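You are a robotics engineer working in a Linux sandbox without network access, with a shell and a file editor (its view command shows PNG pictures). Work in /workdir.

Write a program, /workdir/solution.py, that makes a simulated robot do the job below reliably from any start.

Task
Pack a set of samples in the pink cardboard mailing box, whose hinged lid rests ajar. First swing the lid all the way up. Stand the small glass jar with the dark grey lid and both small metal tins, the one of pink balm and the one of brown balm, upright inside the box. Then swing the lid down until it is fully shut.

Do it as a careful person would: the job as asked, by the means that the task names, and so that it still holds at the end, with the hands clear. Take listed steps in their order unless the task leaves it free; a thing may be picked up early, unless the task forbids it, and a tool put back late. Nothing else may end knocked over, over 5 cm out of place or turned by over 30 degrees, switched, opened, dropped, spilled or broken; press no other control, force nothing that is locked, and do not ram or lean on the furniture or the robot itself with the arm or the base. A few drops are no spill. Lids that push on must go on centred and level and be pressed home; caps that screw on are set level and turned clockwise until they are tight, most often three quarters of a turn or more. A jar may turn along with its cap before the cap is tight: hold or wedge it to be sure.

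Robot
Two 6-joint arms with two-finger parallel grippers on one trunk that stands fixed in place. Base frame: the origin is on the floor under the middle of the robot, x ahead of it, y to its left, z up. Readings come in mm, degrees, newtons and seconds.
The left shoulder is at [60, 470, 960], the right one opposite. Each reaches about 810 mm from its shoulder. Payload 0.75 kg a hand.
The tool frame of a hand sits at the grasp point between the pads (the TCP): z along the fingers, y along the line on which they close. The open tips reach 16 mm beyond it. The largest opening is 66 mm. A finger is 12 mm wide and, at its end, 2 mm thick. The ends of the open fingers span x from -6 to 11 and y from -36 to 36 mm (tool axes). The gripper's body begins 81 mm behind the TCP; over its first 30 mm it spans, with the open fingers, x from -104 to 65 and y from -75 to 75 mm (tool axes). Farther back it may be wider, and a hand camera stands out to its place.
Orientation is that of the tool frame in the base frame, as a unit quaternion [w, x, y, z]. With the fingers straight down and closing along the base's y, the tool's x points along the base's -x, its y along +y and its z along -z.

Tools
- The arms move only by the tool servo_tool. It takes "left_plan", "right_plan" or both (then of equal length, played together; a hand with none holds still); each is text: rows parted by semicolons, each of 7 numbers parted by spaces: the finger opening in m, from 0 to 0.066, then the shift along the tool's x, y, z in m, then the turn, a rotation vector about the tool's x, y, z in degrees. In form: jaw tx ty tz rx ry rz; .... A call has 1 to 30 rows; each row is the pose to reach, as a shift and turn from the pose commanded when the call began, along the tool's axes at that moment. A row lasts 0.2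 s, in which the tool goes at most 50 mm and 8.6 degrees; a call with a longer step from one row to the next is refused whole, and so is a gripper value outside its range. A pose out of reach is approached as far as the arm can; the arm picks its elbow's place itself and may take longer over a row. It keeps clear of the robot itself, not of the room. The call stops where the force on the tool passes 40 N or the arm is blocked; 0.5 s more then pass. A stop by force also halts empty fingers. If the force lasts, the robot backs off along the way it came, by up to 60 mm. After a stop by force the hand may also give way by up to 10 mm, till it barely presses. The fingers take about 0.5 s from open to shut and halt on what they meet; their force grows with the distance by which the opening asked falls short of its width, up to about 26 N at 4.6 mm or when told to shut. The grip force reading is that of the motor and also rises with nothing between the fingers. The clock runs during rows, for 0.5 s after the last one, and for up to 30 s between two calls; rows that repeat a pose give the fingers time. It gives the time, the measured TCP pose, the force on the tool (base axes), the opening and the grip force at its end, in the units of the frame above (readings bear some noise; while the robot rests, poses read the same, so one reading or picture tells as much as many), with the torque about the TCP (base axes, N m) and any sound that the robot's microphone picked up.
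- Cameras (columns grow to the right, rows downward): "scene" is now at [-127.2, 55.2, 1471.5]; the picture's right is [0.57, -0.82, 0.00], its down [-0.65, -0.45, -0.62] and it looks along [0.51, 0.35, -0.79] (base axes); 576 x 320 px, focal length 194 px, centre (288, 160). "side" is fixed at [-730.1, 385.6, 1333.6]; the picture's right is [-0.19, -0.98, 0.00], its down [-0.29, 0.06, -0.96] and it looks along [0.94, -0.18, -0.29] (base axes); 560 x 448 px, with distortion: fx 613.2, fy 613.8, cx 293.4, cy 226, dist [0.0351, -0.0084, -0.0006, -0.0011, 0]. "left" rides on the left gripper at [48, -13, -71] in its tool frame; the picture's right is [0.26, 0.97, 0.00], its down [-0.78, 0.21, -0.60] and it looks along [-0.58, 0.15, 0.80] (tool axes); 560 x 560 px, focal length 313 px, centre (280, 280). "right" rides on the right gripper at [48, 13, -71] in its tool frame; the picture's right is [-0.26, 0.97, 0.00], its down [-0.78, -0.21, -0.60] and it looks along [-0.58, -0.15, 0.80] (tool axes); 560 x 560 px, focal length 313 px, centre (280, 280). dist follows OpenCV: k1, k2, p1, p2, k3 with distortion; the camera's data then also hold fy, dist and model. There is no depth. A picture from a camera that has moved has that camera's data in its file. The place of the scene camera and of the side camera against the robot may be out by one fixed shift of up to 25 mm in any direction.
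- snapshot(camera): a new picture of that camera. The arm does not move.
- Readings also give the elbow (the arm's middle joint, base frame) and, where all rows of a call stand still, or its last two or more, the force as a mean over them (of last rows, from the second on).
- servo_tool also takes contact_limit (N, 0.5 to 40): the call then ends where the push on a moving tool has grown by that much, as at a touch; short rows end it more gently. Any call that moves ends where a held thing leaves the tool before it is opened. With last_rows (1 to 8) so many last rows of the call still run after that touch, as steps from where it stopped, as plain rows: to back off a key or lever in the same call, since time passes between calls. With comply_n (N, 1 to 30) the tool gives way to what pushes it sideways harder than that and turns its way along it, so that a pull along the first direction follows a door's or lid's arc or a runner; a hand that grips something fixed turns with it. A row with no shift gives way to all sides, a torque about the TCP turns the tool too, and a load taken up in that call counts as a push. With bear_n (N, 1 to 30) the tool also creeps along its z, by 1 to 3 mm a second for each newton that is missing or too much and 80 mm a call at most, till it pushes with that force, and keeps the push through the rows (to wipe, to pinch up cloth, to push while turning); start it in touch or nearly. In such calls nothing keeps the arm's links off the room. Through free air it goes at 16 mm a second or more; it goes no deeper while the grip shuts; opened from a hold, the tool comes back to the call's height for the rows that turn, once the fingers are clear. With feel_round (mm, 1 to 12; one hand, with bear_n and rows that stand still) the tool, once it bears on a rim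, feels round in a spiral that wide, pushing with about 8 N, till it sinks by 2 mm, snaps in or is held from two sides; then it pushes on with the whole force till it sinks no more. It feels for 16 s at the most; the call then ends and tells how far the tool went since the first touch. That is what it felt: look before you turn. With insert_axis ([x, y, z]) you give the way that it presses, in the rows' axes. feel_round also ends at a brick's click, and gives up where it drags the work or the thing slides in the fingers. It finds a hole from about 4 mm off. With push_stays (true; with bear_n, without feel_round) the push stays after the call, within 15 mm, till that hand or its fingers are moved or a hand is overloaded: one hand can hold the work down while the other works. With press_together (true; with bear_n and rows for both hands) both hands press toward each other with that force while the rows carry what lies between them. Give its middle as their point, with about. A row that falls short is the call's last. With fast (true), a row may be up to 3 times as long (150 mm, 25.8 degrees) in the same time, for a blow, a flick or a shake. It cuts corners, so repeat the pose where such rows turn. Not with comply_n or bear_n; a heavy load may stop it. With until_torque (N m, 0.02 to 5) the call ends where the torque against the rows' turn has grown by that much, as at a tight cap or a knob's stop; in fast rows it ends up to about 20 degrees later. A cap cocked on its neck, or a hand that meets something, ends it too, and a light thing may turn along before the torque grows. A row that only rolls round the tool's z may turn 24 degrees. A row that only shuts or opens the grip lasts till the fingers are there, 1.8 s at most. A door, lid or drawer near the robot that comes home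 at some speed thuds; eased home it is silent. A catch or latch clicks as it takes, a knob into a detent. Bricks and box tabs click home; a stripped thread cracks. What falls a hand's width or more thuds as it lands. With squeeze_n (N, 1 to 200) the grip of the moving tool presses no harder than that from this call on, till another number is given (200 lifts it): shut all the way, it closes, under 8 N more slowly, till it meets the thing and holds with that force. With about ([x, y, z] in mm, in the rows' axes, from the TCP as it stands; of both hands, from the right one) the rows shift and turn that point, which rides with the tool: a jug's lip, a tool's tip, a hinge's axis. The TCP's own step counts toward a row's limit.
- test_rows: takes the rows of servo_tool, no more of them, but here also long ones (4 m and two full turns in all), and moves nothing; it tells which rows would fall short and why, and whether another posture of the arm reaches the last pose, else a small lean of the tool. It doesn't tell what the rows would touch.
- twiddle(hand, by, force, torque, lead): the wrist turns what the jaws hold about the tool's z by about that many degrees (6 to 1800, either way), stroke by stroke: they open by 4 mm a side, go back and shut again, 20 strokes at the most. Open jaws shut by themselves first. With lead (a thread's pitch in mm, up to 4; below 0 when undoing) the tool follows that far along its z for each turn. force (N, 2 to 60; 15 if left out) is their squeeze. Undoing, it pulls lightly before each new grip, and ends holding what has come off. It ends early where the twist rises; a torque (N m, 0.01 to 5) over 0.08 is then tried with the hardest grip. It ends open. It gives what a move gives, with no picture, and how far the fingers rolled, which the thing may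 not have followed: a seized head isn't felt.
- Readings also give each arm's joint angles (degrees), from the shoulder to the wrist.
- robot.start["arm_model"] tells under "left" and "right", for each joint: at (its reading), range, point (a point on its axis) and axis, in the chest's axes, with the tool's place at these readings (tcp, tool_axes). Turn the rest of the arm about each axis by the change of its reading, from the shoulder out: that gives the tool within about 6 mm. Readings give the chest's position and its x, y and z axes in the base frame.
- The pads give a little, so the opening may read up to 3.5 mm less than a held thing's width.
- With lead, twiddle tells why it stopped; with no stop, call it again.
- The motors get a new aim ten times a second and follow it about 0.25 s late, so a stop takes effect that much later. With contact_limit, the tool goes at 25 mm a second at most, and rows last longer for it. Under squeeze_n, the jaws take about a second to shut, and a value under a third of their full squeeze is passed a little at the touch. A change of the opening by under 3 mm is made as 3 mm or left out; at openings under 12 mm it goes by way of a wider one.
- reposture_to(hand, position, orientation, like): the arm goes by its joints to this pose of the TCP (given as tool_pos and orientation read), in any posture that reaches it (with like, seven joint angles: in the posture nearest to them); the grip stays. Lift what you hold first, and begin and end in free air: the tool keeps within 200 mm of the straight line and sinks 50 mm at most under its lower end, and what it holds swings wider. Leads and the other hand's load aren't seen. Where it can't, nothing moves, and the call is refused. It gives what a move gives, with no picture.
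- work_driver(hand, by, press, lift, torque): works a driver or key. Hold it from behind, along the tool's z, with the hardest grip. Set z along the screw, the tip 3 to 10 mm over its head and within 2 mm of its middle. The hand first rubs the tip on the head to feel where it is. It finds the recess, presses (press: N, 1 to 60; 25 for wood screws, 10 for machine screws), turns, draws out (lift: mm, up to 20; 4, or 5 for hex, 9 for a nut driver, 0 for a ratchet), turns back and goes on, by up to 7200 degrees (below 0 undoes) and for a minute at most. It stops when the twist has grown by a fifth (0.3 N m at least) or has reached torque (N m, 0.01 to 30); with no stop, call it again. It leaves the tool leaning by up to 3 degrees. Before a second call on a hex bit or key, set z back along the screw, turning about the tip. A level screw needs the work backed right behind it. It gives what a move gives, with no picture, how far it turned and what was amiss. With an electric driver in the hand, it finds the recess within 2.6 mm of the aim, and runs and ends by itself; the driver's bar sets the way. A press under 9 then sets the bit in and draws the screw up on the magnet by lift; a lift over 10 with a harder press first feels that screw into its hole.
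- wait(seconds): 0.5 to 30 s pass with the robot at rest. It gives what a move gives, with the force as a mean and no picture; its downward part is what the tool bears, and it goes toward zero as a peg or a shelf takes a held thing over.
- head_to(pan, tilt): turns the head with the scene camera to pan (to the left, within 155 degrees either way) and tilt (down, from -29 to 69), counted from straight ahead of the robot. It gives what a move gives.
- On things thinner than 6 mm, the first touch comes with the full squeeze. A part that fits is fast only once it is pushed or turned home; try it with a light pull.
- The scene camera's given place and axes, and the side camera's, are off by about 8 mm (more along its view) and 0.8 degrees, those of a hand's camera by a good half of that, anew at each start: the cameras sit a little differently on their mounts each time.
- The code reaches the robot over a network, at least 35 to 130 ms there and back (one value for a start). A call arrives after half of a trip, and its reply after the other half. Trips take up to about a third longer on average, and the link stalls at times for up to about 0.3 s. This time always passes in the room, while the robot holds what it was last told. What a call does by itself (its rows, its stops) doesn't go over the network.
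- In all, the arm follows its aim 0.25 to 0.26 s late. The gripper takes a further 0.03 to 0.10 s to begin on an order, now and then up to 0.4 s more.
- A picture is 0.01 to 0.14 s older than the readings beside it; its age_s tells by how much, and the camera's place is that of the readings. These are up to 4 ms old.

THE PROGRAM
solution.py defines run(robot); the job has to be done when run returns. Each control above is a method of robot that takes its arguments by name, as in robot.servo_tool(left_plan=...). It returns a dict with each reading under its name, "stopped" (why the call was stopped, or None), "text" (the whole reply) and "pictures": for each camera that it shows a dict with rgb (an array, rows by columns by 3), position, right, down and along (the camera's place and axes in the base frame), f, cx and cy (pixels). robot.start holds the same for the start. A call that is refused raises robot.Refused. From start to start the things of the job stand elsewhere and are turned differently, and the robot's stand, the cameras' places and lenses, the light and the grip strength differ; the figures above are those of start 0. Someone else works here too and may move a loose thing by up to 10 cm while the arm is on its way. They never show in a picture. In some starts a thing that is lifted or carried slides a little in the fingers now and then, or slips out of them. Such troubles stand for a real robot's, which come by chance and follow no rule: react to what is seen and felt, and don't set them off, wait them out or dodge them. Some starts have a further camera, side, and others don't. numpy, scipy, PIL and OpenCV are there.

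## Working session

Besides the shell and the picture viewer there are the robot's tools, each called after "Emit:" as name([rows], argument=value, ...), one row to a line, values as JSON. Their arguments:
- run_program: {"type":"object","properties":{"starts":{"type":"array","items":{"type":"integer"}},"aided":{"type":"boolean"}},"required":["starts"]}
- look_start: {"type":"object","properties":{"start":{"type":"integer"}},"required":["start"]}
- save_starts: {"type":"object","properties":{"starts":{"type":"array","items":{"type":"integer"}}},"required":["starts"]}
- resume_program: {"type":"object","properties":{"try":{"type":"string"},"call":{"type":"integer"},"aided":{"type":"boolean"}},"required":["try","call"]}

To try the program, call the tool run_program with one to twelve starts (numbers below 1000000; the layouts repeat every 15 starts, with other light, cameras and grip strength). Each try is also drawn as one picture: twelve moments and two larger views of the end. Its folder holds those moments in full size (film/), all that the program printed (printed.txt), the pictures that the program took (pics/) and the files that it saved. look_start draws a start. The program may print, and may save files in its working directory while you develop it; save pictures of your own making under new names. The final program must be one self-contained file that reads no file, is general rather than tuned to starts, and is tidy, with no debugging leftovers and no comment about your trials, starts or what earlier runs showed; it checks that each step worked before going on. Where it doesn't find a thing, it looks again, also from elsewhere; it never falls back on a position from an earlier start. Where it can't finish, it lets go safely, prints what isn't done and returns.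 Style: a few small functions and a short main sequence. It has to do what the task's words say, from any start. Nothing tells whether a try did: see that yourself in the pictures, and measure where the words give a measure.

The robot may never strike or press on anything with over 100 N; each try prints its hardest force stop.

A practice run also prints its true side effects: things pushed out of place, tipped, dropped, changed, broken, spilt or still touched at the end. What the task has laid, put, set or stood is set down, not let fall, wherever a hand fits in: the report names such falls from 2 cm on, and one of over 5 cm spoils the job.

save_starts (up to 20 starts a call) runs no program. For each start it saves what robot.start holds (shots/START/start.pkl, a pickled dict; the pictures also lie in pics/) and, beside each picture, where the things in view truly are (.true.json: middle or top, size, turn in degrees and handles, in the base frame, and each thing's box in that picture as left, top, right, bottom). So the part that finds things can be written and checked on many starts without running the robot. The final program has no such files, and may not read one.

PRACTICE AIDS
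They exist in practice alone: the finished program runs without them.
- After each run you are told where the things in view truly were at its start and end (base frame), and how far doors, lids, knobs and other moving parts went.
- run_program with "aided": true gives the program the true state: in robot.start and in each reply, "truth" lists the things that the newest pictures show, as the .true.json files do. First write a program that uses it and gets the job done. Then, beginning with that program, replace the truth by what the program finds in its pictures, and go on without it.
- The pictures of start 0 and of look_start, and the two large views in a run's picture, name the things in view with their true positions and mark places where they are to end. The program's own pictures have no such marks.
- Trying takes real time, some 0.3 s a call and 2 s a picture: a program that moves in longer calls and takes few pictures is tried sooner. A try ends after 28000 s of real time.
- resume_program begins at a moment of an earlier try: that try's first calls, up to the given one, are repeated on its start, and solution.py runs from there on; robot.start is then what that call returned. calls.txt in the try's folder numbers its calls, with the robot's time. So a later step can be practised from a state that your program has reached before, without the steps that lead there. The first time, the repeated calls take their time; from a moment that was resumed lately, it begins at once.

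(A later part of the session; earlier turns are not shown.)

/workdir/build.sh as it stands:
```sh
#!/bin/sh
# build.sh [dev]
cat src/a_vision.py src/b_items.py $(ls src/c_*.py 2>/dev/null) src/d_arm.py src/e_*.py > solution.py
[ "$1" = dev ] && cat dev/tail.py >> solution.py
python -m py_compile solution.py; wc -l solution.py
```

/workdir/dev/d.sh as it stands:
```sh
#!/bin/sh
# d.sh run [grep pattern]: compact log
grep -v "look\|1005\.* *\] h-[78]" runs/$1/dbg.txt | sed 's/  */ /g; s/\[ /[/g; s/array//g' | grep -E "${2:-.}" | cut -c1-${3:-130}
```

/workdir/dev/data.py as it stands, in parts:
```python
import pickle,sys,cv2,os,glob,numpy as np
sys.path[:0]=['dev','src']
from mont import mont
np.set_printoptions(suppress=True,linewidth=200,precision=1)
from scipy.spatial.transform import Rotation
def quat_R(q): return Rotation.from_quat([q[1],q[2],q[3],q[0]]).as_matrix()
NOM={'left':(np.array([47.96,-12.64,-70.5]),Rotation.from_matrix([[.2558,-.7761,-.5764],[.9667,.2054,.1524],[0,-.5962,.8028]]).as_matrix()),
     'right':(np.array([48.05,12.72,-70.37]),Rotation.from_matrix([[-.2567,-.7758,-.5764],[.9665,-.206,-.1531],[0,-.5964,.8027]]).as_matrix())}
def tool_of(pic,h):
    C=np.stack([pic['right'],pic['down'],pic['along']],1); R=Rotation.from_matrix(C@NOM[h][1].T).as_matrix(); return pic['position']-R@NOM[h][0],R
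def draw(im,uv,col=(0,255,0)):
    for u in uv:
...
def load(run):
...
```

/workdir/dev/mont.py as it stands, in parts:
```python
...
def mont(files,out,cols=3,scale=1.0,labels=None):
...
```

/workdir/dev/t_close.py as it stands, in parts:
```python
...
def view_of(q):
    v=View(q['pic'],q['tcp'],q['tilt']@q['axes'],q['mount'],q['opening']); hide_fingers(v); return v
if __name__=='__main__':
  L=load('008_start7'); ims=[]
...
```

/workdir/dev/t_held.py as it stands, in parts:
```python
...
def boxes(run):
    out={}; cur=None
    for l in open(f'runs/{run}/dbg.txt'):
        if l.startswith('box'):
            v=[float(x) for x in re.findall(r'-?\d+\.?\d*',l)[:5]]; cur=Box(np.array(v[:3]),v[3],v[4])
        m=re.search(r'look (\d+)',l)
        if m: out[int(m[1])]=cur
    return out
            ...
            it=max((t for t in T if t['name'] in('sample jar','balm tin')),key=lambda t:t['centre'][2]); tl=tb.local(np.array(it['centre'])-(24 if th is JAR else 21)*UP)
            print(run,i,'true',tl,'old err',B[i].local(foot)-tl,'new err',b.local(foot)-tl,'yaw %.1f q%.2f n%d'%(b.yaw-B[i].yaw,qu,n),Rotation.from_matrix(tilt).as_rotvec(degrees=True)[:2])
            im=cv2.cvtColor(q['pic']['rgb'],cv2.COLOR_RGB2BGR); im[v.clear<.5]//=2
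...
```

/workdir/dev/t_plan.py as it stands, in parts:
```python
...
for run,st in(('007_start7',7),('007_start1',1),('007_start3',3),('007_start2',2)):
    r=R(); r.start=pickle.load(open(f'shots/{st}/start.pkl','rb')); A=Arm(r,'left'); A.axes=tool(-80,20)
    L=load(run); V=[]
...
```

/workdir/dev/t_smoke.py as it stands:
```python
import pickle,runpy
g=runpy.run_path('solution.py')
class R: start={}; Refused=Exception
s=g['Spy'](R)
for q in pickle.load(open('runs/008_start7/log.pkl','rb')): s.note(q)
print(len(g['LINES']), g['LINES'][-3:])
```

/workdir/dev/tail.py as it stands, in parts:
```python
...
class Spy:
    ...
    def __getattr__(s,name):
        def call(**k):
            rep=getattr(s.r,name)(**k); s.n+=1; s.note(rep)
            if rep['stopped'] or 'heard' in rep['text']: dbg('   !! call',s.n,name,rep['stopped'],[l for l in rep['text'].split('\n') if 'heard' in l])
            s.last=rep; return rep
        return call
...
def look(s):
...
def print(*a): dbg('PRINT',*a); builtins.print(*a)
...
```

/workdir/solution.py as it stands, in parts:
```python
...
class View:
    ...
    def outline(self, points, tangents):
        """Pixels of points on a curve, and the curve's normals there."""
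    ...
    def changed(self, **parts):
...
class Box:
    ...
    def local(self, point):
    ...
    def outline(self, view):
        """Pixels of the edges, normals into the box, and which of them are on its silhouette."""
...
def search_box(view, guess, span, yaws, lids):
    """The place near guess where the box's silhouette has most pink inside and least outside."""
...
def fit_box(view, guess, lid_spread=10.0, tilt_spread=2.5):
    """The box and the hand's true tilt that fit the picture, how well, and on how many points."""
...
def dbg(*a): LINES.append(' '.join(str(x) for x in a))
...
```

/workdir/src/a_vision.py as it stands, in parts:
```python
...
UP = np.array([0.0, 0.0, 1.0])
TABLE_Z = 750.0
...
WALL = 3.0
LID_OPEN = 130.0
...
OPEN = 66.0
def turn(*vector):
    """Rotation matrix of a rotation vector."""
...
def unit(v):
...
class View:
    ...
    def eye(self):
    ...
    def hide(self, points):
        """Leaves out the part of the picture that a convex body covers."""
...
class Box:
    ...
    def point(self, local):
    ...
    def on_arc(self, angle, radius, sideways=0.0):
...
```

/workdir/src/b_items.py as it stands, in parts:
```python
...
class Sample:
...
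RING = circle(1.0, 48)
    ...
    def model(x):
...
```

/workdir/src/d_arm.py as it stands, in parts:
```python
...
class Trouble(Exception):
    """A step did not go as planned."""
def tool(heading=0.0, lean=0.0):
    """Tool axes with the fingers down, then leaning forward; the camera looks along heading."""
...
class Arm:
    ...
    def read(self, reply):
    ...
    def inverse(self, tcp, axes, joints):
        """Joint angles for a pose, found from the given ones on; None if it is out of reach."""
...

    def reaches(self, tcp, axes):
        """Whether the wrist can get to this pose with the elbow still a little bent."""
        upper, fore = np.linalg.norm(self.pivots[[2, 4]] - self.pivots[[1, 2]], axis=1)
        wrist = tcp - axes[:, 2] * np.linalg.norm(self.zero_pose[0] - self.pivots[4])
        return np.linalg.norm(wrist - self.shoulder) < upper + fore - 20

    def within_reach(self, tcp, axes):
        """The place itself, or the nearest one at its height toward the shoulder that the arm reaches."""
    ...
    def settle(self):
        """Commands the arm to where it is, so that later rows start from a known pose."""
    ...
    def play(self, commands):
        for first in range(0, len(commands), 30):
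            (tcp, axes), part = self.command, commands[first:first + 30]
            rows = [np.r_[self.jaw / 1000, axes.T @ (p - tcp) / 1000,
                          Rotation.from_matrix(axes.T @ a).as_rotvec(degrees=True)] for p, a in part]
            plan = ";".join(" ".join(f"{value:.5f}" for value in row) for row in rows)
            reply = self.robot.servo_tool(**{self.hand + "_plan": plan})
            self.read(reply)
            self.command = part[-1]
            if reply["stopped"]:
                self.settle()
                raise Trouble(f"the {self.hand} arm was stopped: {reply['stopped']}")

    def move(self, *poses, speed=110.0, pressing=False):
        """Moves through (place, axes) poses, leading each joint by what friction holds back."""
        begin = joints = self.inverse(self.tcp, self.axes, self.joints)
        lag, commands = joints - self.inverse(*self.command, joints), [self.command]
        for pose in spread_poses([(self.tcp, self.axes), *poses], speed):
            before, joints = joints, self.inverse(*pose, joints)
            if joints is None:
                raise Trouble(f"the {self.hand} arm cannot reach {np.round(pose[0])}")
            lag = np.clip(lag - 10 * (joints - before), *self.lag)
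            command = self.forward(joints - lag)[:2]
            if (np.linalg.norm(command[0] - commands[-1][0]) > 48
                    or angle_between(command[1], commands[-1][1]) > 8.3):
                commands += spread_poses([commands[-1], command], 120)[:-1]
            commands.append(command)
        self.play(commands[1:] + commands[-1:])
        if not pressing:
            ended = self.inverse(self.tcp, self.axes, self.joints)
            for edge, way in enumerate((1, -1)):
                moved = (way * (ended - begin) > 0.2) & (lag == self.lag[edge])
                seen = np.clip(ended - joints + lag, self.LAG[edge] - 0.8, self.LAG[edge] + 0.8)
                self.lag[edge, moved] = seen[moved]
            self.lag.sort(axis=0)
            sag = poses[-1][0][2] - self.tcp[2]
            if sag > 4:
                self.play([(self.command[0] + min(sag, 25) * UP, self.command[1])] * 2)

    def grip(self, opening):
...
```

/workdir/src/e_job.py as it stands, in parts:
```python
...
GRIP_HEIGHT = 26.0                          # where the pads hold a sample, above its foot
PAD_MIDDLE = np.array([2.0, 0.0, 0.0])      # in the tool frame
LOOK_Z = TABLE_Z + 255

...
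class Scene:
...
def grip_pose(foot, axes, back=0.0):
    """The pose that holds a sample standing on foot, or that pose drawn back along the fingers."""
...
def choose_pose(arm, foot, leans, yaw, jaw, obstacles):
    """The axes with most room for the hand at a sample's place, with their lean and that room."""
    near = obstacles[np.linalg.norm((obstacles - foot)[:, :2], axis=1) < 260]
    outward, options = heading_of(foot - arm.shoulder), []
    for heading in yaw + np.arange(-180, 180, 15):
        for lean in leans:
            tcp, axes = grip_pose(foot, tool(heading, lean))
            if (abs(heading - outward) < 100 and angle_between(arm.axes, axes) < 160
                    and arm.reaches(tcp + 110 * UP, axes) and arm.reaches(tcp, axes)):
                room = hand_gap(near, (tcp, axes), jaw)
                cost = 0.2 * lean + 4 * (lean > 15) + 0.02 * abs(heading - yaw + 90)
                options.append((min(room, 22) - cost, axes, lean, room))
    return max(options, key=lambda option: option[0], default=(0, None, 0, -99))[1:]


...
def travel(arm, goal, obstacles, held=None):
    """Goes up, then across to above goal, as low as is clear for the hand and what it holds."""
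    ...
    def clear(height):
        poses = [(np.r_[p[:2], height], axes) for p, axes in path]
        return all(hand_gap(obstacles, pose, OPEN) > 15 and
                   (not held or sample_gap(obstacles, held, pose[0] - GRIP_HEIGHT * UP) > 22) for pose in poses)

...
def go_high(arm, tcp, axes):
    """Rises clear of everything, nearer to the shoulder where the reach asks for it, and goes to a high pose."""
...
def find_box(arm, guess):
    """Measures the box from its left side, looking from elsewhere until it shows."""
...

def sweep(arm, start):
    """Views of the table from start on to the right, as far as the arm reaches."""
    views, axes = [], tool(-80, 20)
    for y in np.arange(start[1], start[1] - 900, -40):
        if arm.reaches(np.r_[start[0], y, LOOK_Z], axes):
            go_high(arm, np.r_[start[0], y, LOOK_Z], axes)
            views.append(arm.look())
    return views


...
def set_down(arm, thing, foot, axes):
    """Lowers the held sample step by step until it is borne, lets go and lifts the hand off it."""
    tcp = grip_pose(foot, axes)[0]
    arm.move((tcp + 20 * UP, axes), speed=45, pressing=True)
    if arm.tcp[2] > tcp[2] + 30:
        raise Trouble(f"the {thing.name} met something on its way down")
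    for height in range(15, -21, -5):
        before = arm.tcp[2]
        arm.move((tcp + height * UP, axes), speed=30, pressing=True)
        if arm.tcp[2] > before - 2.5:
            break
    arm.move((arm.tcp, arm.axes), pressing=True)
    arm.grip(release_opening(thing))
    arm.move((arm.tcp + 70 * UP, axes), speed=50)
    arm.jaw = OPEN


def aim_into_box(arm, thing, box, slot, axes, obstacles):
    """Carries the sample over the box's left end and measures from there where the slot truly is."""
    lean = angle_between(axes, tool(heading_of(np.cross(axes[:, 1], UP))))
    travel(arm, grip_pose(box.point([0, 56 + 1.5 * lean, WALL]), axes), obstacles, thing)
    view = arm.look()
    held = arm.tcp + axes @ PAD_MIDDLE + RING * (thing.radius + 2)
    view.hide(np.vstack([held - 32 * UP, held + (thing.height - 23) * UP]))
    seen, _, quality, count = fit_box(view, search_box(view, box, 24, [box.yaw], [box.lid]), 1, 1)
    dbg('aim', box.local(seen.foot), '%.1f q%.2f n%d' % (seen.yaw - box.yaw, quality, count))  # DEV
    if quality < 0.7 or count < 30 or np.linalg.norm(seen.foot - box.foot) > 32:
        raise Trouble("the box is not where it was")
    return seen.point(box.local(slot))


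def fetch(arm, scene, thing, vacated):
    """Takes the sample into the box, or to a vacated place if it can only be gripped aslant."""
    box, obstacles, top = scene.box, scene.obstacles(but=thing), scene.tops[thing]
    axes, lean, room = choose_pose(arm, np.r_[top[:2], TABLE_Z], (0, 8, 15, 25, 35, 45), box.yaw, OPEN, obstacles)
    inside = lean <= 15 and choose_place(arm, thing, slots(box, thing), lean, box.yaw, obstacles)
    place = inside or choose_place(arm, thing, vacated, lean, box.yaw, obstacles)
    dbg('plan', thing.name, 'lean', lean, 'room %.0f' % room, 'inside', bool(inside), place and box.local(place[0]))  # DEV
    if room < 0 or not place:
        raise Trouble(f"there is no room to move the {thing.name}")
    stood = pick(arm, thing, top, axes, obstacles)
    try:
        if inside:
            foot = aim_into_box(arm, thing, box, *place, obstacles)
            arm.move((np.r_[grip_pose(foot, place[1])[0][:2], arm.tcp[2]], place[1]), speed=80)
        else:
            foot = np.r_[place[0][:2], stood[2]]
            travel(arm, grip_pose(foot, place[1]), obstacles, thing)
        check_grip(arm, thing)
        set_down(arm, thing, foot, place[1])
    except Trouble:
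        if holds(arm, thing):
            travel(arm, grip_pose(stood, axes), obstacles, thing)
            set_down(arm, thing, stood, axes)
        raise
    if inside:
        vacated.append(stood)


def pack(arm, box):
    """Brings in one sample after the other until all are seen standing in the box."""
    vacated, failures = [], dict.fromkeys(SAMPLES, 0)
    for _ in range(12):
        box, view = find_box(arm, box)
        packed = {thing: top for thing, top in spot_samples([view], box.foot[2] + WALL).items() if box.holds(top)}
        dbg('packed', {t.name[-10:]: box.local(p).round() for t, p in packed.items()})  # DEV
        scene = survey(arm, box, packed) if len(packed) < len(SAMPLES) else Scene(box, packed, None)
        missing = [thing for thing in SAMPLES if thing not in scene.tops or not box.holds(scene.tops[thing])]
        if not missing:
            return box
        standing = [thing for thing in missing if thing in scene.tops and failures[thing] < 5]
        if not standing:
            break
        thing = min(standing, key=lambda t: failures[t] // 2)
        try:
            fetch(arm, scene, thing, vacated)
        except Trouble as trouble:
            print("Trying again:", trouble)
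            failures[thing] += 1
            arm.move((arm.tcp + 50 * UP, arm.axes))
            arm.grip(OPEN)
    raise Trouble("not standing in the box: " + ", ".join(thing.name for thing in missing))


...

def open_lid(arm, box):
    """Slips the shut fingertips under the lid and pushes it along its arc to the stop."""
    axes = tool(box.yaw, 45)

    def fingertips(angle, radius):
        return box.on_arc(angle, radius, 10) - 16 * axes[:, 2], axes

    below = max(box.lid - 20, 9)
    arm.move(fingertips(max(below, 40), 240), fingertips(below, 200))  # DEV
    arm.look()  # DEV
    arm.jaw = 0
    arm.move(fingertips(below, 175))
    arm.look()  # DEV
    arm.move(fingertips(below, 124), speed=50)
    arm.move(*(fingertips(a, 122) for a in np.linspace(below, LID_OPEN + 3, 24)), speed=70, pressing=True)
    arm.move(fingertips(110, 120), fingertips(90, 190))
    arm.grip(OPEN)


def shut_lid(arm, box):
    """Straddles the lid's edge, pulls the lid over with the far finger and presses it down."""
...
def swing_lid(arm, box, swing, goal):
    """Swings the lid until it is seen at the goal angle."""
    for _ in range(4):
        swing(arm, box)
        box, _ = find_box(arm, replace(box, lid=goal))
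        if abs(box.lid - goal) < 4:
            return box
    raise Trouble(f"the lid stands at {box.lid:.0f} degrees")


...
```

View /workdir/runs/011_start3/film.png

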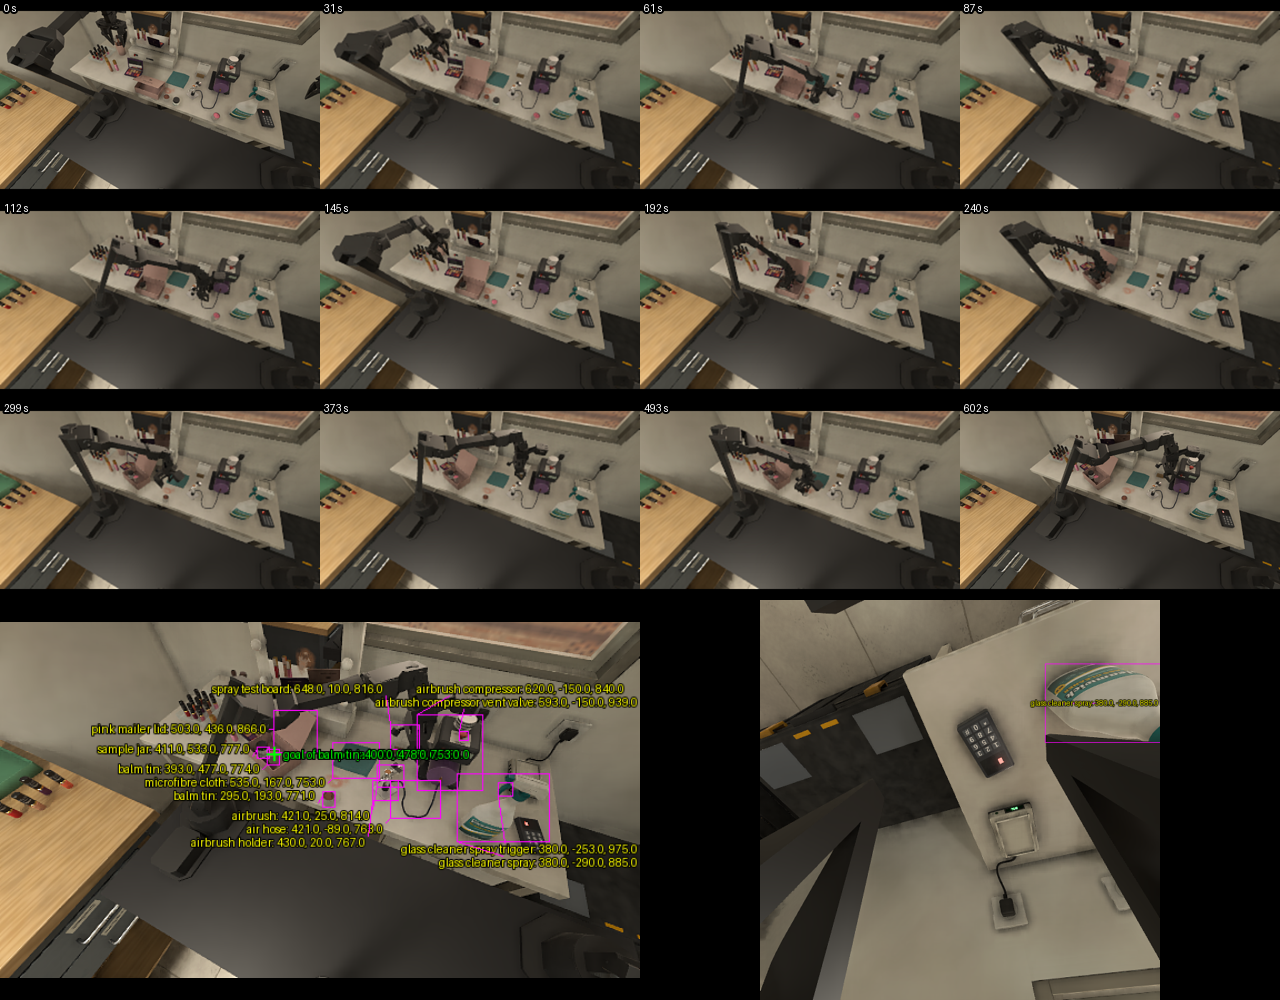

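```bash
cd /workdir && awk '/plan tin of brown/{f++} f==1' runs/011_start3/dbg.txt | grep -v "look\|TRUE [^pt]" | sed 's/  */ /g' | cut -c1-100 | head -24; grep -n "plan tin of brown" runs/011_start3/dbg.txt | head -1; head -12 runs/011_start4/calls.txt | cut -c1-200; sed -n 5,8p runs/011_start4/calls.txt | rev | cut -c1-300 | rev; python - <<'E'
import pickle,numpy as np
s=pickle.load(open('/workdir/shots/4/start.pkl','rb'))
print(s['arm_model']['left']['range'], s['left_joint angles'])
E
```

```text
plan tin of brown balm lean 0 room 26 inside True [ 0. -61. 3.]
 #177 l to [316.8 193.7 916. ] h-89 err [-1.3 2.2 3.3] 1.4 w 65.5 lid 130.0
 #178 l to [316.8 193.7 916. ] h-89 err [-0.4 2.3 3.1] 0.8 w 65.5 lid 130.0
pick 140 [ 2.5 -6.9 -1.5]
 #180 l to [319.4 186.8 842.5] h-89 err [-0.5 1.3 14. ] 0.7 w 65.5 lid 130.0
pick 68 [-4. -1.3 1.6]
 #182 l to [315.3 185.5 800.1] h-89 err [-4.2 3.2 3.6] 0.8 w 65.5 lid 130.0
pick 24 [-2.5 -1.3 0.9]
 #184 l to [312.8 184.2 777. ] h-89 err [-2.4 -0.3 5.3] 0.3 w 65.5 lid 130.0
 TRUE tin1 [308. 182. 771.] 82.0 0
 TRUE tin1 [305. 185. 823.] 76.0 0
 #186 l to [310.1 184.1 853.6] h-89 err [-1.1 3.5 1.5] 1.1 w 39.6 lid 130.0
 TRUE tin0 [393. 477. 774.] 99.0 0
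 TRUE tin1 [336. 379. 830.] 77.0 3
 TRUE pink mailer [400. 478. 780.] -112.0 0
 #187 l to [336.8 384.5 853.6] h-89 err [-0.7 -2.8 8.3] 0.3 w 39.6 lid 130.0
aim [26.7 5.2 0.1] 0.7 q0.03 n63
 TRUE tin1 [308. 182. 826.] 77.0 1
 #189 l to [312.8 184.2 854.1] h-89 err [-0.9 1.7 3.7] 0.9 w 39.6 lid 130.0
 TRUE tin1 [306. 186. 774.] 77.0 1
 #190 l to [312.8 184.2 802.1] h-89 err [-4. 4.2 3.7] 1.2 w 39.6 lid 130.0
 TRUE tin1 [307. 185. 771.] 76.0 1
 #191 l to [312.8 184.2 797.1] h-89 err [-2.5 2.7 6.2] 0.9 w 39.6 lid 130.0
 #192 l to [312.8 184.2 792.1] h-89 err [-1.5 1.5 10.7] 0.6 w 39.6 lid 130.0
249:plan tin of brown balm lean 0 room 26 inside True [  0. -61.   3.]
1 2.4 s servo_tool
2 3.2 s reposture_to
3 3.3 s snapshot
4 7.4 s servo_tool
5 7.5 s snapshot
6 13.0 s servo_tool
7 13.1 s snapshot
8 15.7 s servo_tool
9 15.8 s snapshot
10 19.2 s servo_tool
11 25.6 s servo_tool
12 28.0 s servo_tool
[[-175.0, 175.0], [-104.0, 70.0], [0.0, 0.0], [2.0, 178.0], [-175.0, 175.0], [-105.0, 126.0], [-175.0, 175.0]] [10.3, -19.8, 0.0, 99.4, 0.0, 100.9, 10.2]bash: rev: command not found
bash: rev: command not found
```

```bash
cd /workdir
cat > dev/t_held2.py <<'E'
from t_close import *
ims=[]
for run in sys.argv[1:]:
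    L=load(run)
    for i,q in enumerate(L):
        if 30<q['opening']<56:
            v=view_of(q); im=cv2.cvtColor(q['pic']['rgb'],cv2.COLOR_RGB2BGR); im[v.clear<.5]//=2
            it=max((t for t in q['truth'] if t['name'] in('sample jar','balm tin')),key=lambda t:t['centre'][2])
            ims.append(im[40:440,120:440]); print(run,i,q['tcp']-it['centre'],it['tilt'],q['opening'])
mont(ims,'dev/m1.png',7,0.6)
E
python dev/t_held2.py 011_start3
cp solution.py /tmp/keep.py; cat src/a_vision.py src/b_items.py src/d_arm.py > solution.py; cat >> solution.py <<'E'

def run(robot):
    arm=Arm(robot,"left"); arm.settle()
    real=robot.servo_tool
    class R:
        Refused=robot.Refused
        def servo_tool(s,**k):
            r=real(**k); print([l for l in r['text'].split('\n') if not l.startswith(('left_','right_','chest','head','clock'))], [k for k in r if not k.startswith(('left_','right_'))]); return r
    arm.robot=R()
    arm.move((np.array([335.,515,1005]),tool(-80,20)))
    arm.move((np.array([220.,392,980]),tool(0,45)),(np.array([200.,397,855]),tool(0,45)))
    print(arm.tcp,arm.joints)
E
```

```text
011_start3 20 [1.1 5.2 5.2] 2 50.3
011_start3 51 [ 1.1  5.3 10. ] 3 40.7
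011_start3 67 [ 0.1  2.7 31.9] 3 39.6
011_start3 91 [-1.1 -1.6 10.7] 5 40.3
011_start3 110 [-2.4 -3.1 10.9] 5 40.0
011_start3 129 [-1.7 -0.7 11.9] 6 40.0
```

View /workdir/dev/m1.png

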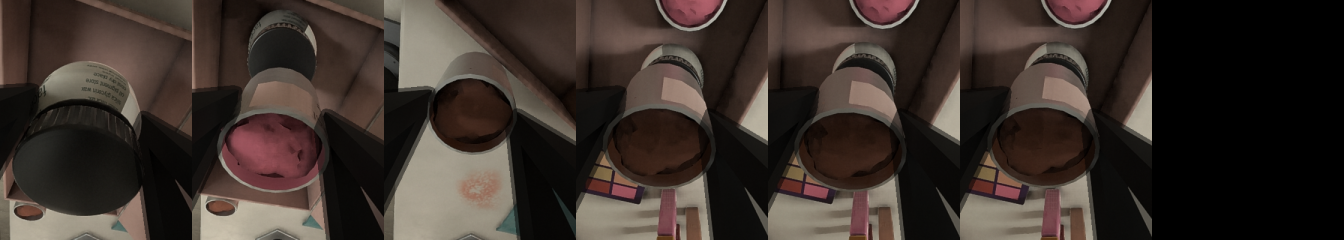

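Emit:
run_program(starts=[4], aided=true)

```text
start 4: the program ran to its end; ended at 10 s after 3 calls; force stops 0; side effects: none; picture: runs/012_start4/film.png
truly, at the start (base frame, mm): pink mailer lid middle [353.0, 380.0, 847.0], turned to 29.3 degrees (shut 0.0, open 130.0); sample jar middle [310.0, 160.0, 774.0], turned -90.0 degrees; pink mailer inside top [350.0, 380.0, 753.0], turned -90.0 degrees; balm tin middle [310.0, 20.0, 771.0], turned -90.0 degrees; balm tin middle [292.0, 231.0, 771.0], turned 128.0 degrees; glass cleaner spray trigger middle [380.0, -203.0, 975.0], turned to -0.0 degrees (shut 0.0, open 20.0); card reader middle [430.0, -410.0, 761.0], turned -78.0 degrees; glass cleaner spray middle [380.0, -240.0, 885.0], turned -90.0 degrees; pink mailer middle [350.0, 380.0, 780.0], turned -90.0 degrees; card reader charger middle [680.0, -400.0, 768.0], turned -90.0 degrees; eye shadow palette lid middle [506.0, 596.0, 805.0], turned to 105.0 degrees (shut 0.0, open 125.0); lid middle [310.0, 160.0, 795.0], turned -90.0 degrees; eye shadow palette middle [450.0, 590.0, 756.0], turned -84.0 degrees; airbrush compressor vent valve middle [593.0, -100.0, 939.0], turned to 0.0 degrees (shut 0.0, open 90.0); bulb mirror middle [690.0, 520.0, 985.0], turned -90.0 degrees
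truly, at the end (base frame, mm): pink mailer lid middle [353.0, 380.0, 847.0], turned to 29.3 degrees (shut 0.0, open 130.0); sample jar middle [310.0, 160.0, 774.0], turned -90.0 degrees; pink mailer inside top [350.0, 380.0, 753.0], turned -90.0 degrees; balm tin middle [310.0, 20.0, 771.0], turned -90.0 degrees; balm tin middle [292.0, 231.0, 771.0], turned 128.0 degrees; pink mailer middle [350.0, 380.0, 780.0], turned -90.0 degrees; glass cleaner spray trigger middle [380.0, -203.0, 975.0], turned to -0.0 degrees (shut 0.0, open 20.0); lid middle [310.0, 160.0, 795.0], turned -90.0 degrees; card reader middle [430.0, -410.0, 761.0], turned -78.0 degrees; glass cleaner spray middle [380.0, -240.0, 885.0], turned -90.0 degrees; eye shadow palette middle [450.0, 590.0, 756.0], turned -84.0 degrees; eye shadow palette lid middle [506.0, 596.0, 805.0], turned to 105.0 degrees (shut 0.0, open 125.0); card reader charger middle [680.0, -400.0, 768.0], turned -90.0 degrees; airbrush middle [421.0, 75.0, 814.0], turned -120.0 degrees; microfibre cloth middle [535.0, 217.0, 753.0], its own corners [[462.0, 296.0, 754.0], [458.0, 149.0, 753.0], [605.0, 141.0, 755.0], [609.0, 288.0, 754.0]], 100% lying open; airbrush air slider middle [454.0, 67.0, 864.0], slid to 0.0 (shut 0.0, open 18.0)
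truly, parts that move: pink mailer lid turns from 0 (shut) to 130 (open) degrees: 29.3 at the start, 29.3 to 29.3 on the way, 29.3 at the end; glass cleaner spray trigger turns from 0 (shut) to 20 (open) degrees: -0 at the start, -0 to -0 on the way, -0 at the end; eye shadow palette lid turns from 0 (shut) to 125 (open) degrees: 105 at the start, 105 to 105 on the way, 105 at the end; airbrush compressor vent valve turns from 0 (shut) to 90 (open) degrees: 0 at the start, 0 to 0 on the way, 0 at the end; bulb mirror power switch slides from 0 (shut) to 18 (open) mm: 0 at the start, 0 to 0 on the way, 0 at the end; airbrush air slider slides from 0 (shut) to 18 (open) mm: 0 at the start, 0 to 0 on the way, 0 at the end
["left joints allow a turn about the tool's z of: [60.0, -280.0]"] ['stopped', 'text', 'clock', "left joints allow a turn about the tool's z of", 'chest position', 'chest axes', 'head pan, tilt', 'truth', 'pictures']
["left hand out of reach, approached as far as the arm can: row 21 (row 21: the arm would meet the robot's body; short by 10.0 mm and 0.0 degrees)", "left joints allow a turn about the tool's z of: [30.0, 0.0]"] ['stopped', 'text', 'clock', 'left hand out of reach, approached as far as the arm can', "left joints allow a turn about the tool's z of", 'chest position', 'chest axes', 'head pan, tilt', 'truth', 'pictures']
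[209.6 393.3 918.6] [ 83.2 -50.  167.4 -50.   65.7 106.6]
```

```bash
cd /workdir && cp /tmp/keep.py solution.py && cat > dev/t_pre.py <<'E'
from t_close import *
import re
np.set_printoptions(precision=1)
ims=[]
def boxes(run):
    out={}; cur=None
    for l in open(f'runs/{run}/dbg.txt'):
        if l.startswith('box'):
            v=[float(x) for x in re.findall(r'-?\d+\.?\d*',l)[:5]]; cur=Box(np.array(v[:3]),v[3],v[4])
        m=re.search(r'look (\d+)',l)
        if m: out[int(m[1])]=cur
    return out
if __name__=='__main__':
  for a in sys.argv[1:]:
    run,idx=a.split(':'); L=load(run); B=boxes(run)
    for i in map(int,idx.split(',')):
        q=L[i]; v=view_of(q); b,tilt,qu,n=fit_box(v,search_box(v,B[i],24,[B[i].yaw],[B[i].lid]),1,1.0)
        print(run,i,q['tcp'],B[i].local(b.foot),'yaw %.1f q%.2f n%d'%(b.yaw-B[i].yaw,qu,n),Rotation.from_matrix(tilt).as_rotvec(degrees=True)[:2])
        im=cv2.cvtColor(q['pic']['rgb'],cv2.COLOR_RGB2BGR); im[v.clear<.5]//=2
        uv,_,sh=b.outline(v.changed(axes=tilt@v.axes)); draw(im,uv[sh]); ims.append(im)
  mont(ims,'dev/m1.png',4,0.55)
E
python dev/t_pre.py 011_start3:2,3 011_start4:2,3
```

```text
011_start3 2 [204.3 332.9 876.1] [ 26.4 -18.6   7.4] yaw -12.1 q0.15 n115 [0.1 0.4]
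011_start3 3 [223.5 341.4 863. ] [ 28.9 -14.3   0.6] yaw -2.3 q0.09 n94 [-0.1  0.1]
011_start4 2 [206.9 397.3 921.1] [13.8 -6.7  4.3] yaw 0.3 q0.71 n138 [-0.9  1. ]
011_start4 3 [230.4 397.9 913.7] [11.  -5.7  2.3] yaw 0.7 q0.74 n126 [-1.6  1.1]
```

View /workdir/dev/m1.png

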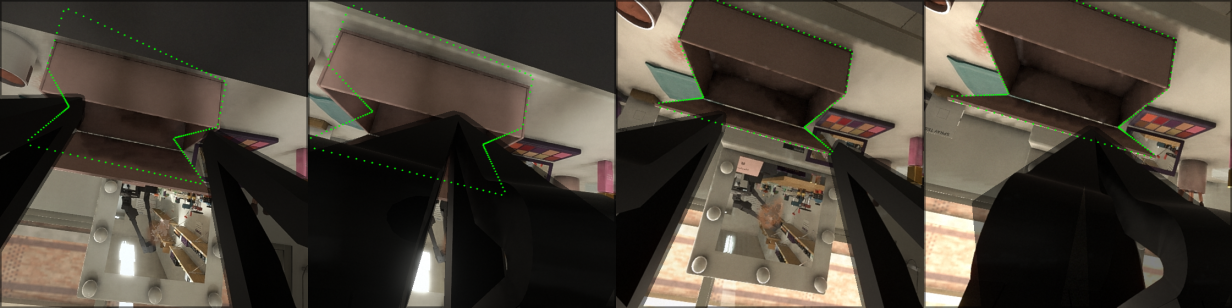

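```bash
cd /workdir && cat > dev/t_pre2.py <<'E'
from t_pre import *
import time
ims=[]
for a in sys.argv[1:]:
    run,idx=a.split(':'); L=load(run); B=boxes(run)
    for i in map(int,idx.split(',')):
        q=L[i]
        for name,t in (('kept',q['tilt']),('none',np.eye(3))):
            v=view_of(dict(q,tilt=t)); t0=time.time()
            b,tilt,qu,n=fit_box(v,search_box(v,B[i],48,B[i].yaw+np.arange(-6,7,3),[B[i].lid]),2,3.0)
            print(run,i,name,B[i].local(b.foot),'yaw %.1f q%.2f n%d'%(b.yaw-B[i].yaw,qu,n),Rotation.from_matrix(tilt@t).as_rotvec(degrees=True)[:2],'%.1fs'%(time.time()-t0))
        im=cv2.cvtColor(q['pic']['rgb'],cv2.COLOR_RGB2BGR); im[v.clear<.5]//=2
        uv,_,sh=b.outline(v.changed(axes=tilt@v.axes)); draw(im,uv[sh]); ims.append(im); ims.append(cv2.cvtColor(np.uint8(np.clip(v.pink*1500+45,0,255)),cv2.COLOR_GRAY2BGR))
mont(ims,'dev/m1.png',4,0.5)
E
python dev/t_pre2.py 011_start3:2 011_start4:2; dev/d.sh 011_start3 '#' 100 | sed -n 2,8p
```

```text
011_start3 2 kept [ 48.  -27.8  -2.3] yaw 1.0 q0.43 n109 [-0.7  0.7] 0.1s
011_start3 2 none [ 19.6 -12.1   7.3] yaw -0.8 q0.81 n101 [0.6 3.9] 0.1s
011_start4 2 kept [ 6.1 -6.  -2.4] yaw -0.0 q0.83 n138 [-1.5  3.7] 0.1s
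011_start4 2 none [ 6.  -6.1 -2.5] yaw -0.1 q0.85 n138 [-1.5  3.8] 0.1s
 #6 l to [199.5 340.8 854.4] h-1 err [4.8 -7.9 21.7] 3.7 w 65.1 lid 29.3
 #8 l to [224.2 340.4 850.3] h-1 err [-0.7 1. 12.7] 1.2 w 0.0 lid 29.3
 #10 l to [274.5 339.6 841.9] h-1 err [-2.1 -7.3 9.7] 1.6 w 0.0 lid 29.3
 #11 l to [480. 336.4 910.8] h-1 err [-1.4 0.4 2.9] 1.6 w 0.0 lid 128.0
 #12 l to [396.8 337.7 1011.6] h-1 err [-3.4 -1.5 9.4] 0.8 w 0.0 lid 128.0
 #40 l to [323.3 125.2 916. ] h-90 err [0.3 3.6 -0.2] 1.1 w 65.9 lid 128.0
 #41 l to [323.3 125.2 916. ] h-90 err [-0.4 3.7 0. ] 1.0 w 65.9 lid 128.0
```

View /workdir/dev/m1.png

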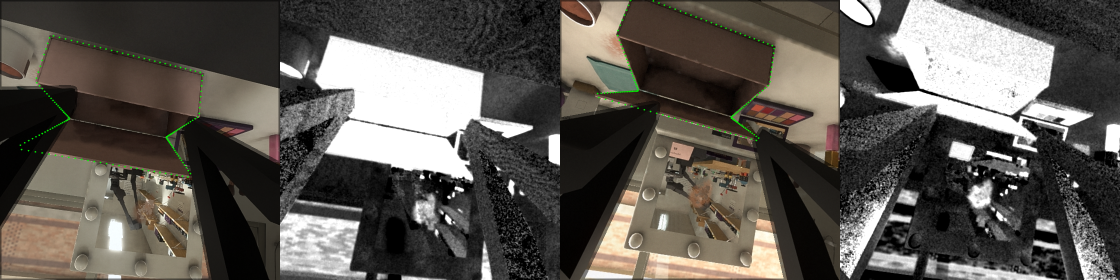

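```bash
cd /workdir && python - <<'E'
def edit(p):
    global s,path; path=p; s=open(p).read()
def done(): open(path,'w').write(s)
def rep(a,b,new):
    global s
    i=s.index(a); j=s.index(b,i); s=s[:i]+new+s[j:]
def sub(a,b):
    global s
    assert a in s,a; s=s.replace(a,b)
edit('src/d_arm.py')
sub('''        """Whether the wrist can get to this pose with the elbow still a little bent."""''','''        """Whether the arm gets to this pose neither fully stretched nor folded onto its shoulder."""''')
sub('''        return np.linalg.norm(wrist - self.shoulder) < upper + fore - 20''','''        way = wrist - self.shoulder
        return np.linalg.norm(way) < upper + fore - 20 and np.linalg.norm(way[:2]) > 150''')
sub('''            if reply["stopped"]:
                self.settle()
''','''            if reply["stopped"] or "out of reach" in reply["text"]:
                self.settle()
            if reply["stopped"]:
''')
sub('''        lag, commands = joints - self.inverse(*self.command, joints), [self.command]
''','''        commanded = self.inverse(*self.command, joints)
        lag, commands = 0 * joints if commanded is None else joints - commanded, [self.command]
''')
sub('''        begin = joints = self.inverse(self.tcp, self.axes, self.joints)
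''','''        begin = joints = self.posture()
''')
sub('''            ended = self.inverse(self.tcp, self.axes, self.joints)
''','''            if np.linalg.norm(self.tcp - poses[-1][0]) > 35:
                raise Trouble(f"the {self.hand} arm fell short of {np.round(poses[-1][0])}")
            ended = self.posture()
''')
sub('''    def reaches(self''','''    def posture(self):
        """The joint angles that give the present pose in the model."""
        joints = self.inverse(self.tcp, self.axes, self.joints)
        return self.joints if joints is None else joints

    def reaches(self''')
done()
edit('src/e_job.py')
sub("abs(heading - outward) < 100","abs(heading - outward) < 120")
sub("pose[0] - GRIP_HEIGHT * UP) > 22) for pose","pose[0] - (GRIP_HEIGHT + SLIDE) * UP) > 15) for pose")
sub('''LOOK_Z = TABLE_Z + 255''','''SLIDE = 25.0                                # how far a sample may slide down and still be held
LOOK_Z = TABLE_Z + 255''')
rep("    arm.move((tcp + 20 * UP, axes), speed=45","        before = arm.tcp[2]",'''    arm.move((tcp + SLIDE * UP, axes), speed=45, pressing=True)
    if arm.tcp[2] > tcp[2] + SLIDE + 12:
        raise Trouble(f"the {thing.name} met something on its way down")
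    for height in np.arange(SLIDE - 5, -21, -5):
''')
rep("def aim_into_box(","def fetch(",'''def aim_into_box(arm, thing, box, slot, axes, obstacles):
    """Carries the sample to where the camera has the whole box ahead, and measures the slot from there."""
    lean = math.degrees(math.acos(min(-axes[2, 2], 1)))
    end = np.sign(box.local(box.foot + axes[:, 0])[1])
    travel(arm, grip_pose(box.point([0, end * (56 + 1.5 * lean), WALL]), axes), obstacles, thing)
    view = arm.look()
    held = arm.tcp + axes @ PAD_MIDDLE + RING * (thing.radius + 2) - GRIP_HEIGHT * UP
    view.hide(np.vstack([held - SLIDE * UP, held + thing.height * UP]))
    return recheck_box(view, box, 24, 1).point(box.local(slot))


''')
sub('''def sweep(arm''','''def recheck_box(view, box, span, tilt_spread):
    """The box as a close view shows it, which has to be within about span of where it was measured."""
    guess = search_box(view, box, span, box.yaw + np.array([-3, 0, 3]), [box.lid])
    seen, _, quality, count = fit_box(view, guess, 2, tilt_spread)
    dbg('recheck', box.local(seen.foot), '%.1f q%.2f n%d' % (seen.yaw - box.yaw, quality, count))  # DEV
    if quality < 0.55 or count < 25:
        raise Trouble("the box is not where it was")
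    return seen


def sweep(arm''')
rep("def open_lid(","    arm.move(fingertips(110",'''def open_lid(arm, box):
    """Slips the shut fingertips under the lid and pushes it along its arc to the stop."""
    def fingertips(angle, radius):
        return box.on_arc(angle, radius) - 16 * axes[:, 2], axes

    below = max(box.lid - 20, 9)
    for aside in (0, 15, -15, 30, -30, 45, -45):
        axes = tool(box.yaw, 45) @ turn(aside, 0, 0)
        if arm.reaches(*fingertips(below + 12, 195)):
            break
    arm.move(fingertips(max(below, 40), 230), fingertips(below + 12, 195))
    box = recheck_box(arm.look().changed(axes=arm.axes), box, 48, 3)
    arm.jaw = 0
    arm.move(fingertips(below, 170), fingertips(below, 124), speed=50)
    arm.move(*(fingertips(a, 122) for a in np.linspace(below, LID_OPEN + 3, 24)), speed=70, pressing=True)
''')
rep("    for _ in range(4):\n        swing(arm","        box, _ = find_box(arm, replace",'''    for _ in range(5):
        try:
            swing(arm, box)
        except Trouble as trouble:
            recover(arm, trouble)
''')
sub('''            print("Trying again:", trouble)
            failures[thing] += 1
            arm.move((arm.tcp + 50 * UP, arm.axes))
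            arm.grip(OPEN)
''','''            failures[thing] += 1
            recover(arm, trouble)
''')
sub('''def pack(arm''','''def recover(arm, trouble):
    """Draws the hand back the way the fingers point, and opens it."""
    print("Trying again:", trouble)
    if arm.opening > 25:
        arm.grip(OPEN)
    arm.move((arm.within_reach(arm.tcp + 50 * unit(UP - arm.axes[:, 2]), arm.axes), arm.axes), pressing=True)
    arm.grip(OPEN)


def pack(arm''')
done()
edit('dev/tail.py')
sub('''            s.last=rep''','''            if 'out of reach' in rep['text']: dbg('   !! call',s.n,[l[50:] for l in rep['text'].split('\\n') if 'out of reach' in l])
            s.last=rep''')
done()
E
./build.sh dev; python dev/t_smoke.py | cut -c1-40
cat > dev/t_fake.py <<'E'
"""dry run of the lid moves on an ideal arm"""
from t_close import *
dbg=lambda *a:None
for st in (0,2,3,4):
    start=pickle.load(open(f'shots/{st}/start.pkl','rb'))
    class R: Refused=Exception
    R.start=start; arm=Arm(R,'left'); J=[]
    def play(commands):
        for c in commands:
            arm.joints=arm.inverse(*c,arm.joints); J.append(arm.joints)
        arm.command=commands[-1]; arm.tcp,arm.axes=commands[-1]
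    arm.play=play; arm.lag[:]=0; arm.LAG=arm.LAG*0
    class V:
        def changed(s,**k): return s
    arm.look=V; recheck_box=lambda v,b,*a:b
    for foot in ({0:[(400,330),(400,430),(450,230)],2:[(450,330),(550,330)],3:[(350,330),(340,320)],4:[(350,380),(340,390),(350,470),(370,450)]}[st]):
        box=Box(np.r_[foot,750.],0.,29.3)
        try:
            go_high(arm,np.r_[box.point([-10,135,0])[:2],LOOK_Z],tool(-80,20)); J.clear(); open_lid(arm,box); A=np.array(J); ax=arm.axes[:,2]
            go_high(arm,np.r_[box.point([-10,135,0])[:2],LOOK_Z],tool(-80,20)); shut_lid(arm,replace(box,lid=130)); B=np.array(J)
            print(foot,ax,A.min(0).round(),A.max(0).round(),'step',np.abs(np.diff(B,axis=0)).max(0).round())
        except Trouble as e: print(foot,e)
E
python dev/t_fake.py
```

```text
980 solution.py
34 ['      TRUE tin1 [400. 264. 774.] 54Traceback (most recent call last):
  File "/workdir/dev/t_fake.py", line 19, in <module>
    go_high(arm,np.r_[box.point([-10,135,0])[:2],LOOK_Z],tool(-80,20)); J.clear(); open_lid(arm,box); A=np.array(J); ax=arm.axes[:,2]
                                                                                   ~~~~~~~~^^^^^^^^^
  File "<string>", line 877, in open_lid
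  File "<string>", line 695, in recheck_box
  File "<string>", line 245, in search_box
AttributeError: 'V' object has no attribute 'pink'
```

```bash
cd /workdir && sed -i 's/arm.look=V; recheck_box=lambda v,b,\*a:b/arm.look=V; sys.modules["t_close"].recheck_box=lambda v,b,*a:b/' dev/t_fake.py && python dev/t_fake.py
```

```text
(400, 330) [ 0.71 -0.   -0.71] [ -11.  -39.  109. -106.   18.  -95.] [ 63.  13. 159.  26.  77. 146.] step [ 9.  5.  7. 16.  7. 25.]
(400, 430) [ 0.61  0.5  -0.61] [ -27.  -41.  102.  -81.   37. -110.] [ 58.  19. 157.  24.  83. 130.] step [10.  4.  6. 17.  7. 25.]
(450, 230) [ 0.71 -0.   -0.71] [  6. -17.  91. -86.  30. -79.] [ 63.  27. 137.  21.  73. 130.] step [ 6.  5.  8. 13.  6. 21.]
(450, 330) [ 0.71  0.   -0.71] [ -10.  -28.   99. -112.   19.  -93.] [ 49.  20. 153.  26.  78. 143.] step [ 7.  5.  8. 17.  7. 25.]
(550, 330) the left arm cannot reach [680. 342. 987.]
(350, 330) [ 0.68  0.26 -0.68] [-13. -45. 118. -71.  40. -97.] [ 82.  12. 152.  22.  78. 134.] step [12.  5.  6. 14.  6. 24.]
(340, 320) [ 0.71 -0.   -0.71] [-11. -50. 121. -91.  21. -96.] [ 86.   6. 161.  25.  77. 147.] step [14.  5.  6. 15.  7. 27.]
(350, 380) [ 0.61  0.5  -0.61] [ -23.  -49.  116.  -68.   46. -106.] [ 78.  16. 152.  22.  85. 131.] step [13.  5.  5. 15.  7. 25.]
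(340, 390) [ 0.61  0.5  -0.61] [ -25.  -53.  117.  -69.   48. -109.] [ 81.  14. 154.  23.  87. 132.] step [15.  5.  5. 16.  8. 26.]
(350, 470) [ 0.5  -0.71 -0.5 ] [ -67.  -23.  107.   18.   62. -134.] [-25.  19. 159.  74.  90. -81.] step [5. 5. 4. 5. 4. 5.]
(370, 450) [ 0.5  -0.71 -0.5 ] [ -57.  -24.  106.   19.   60. -134.] [-21.  21. 160.  77.  85. -79.] step [5. 5. 5. 6. 4. 6.]
```

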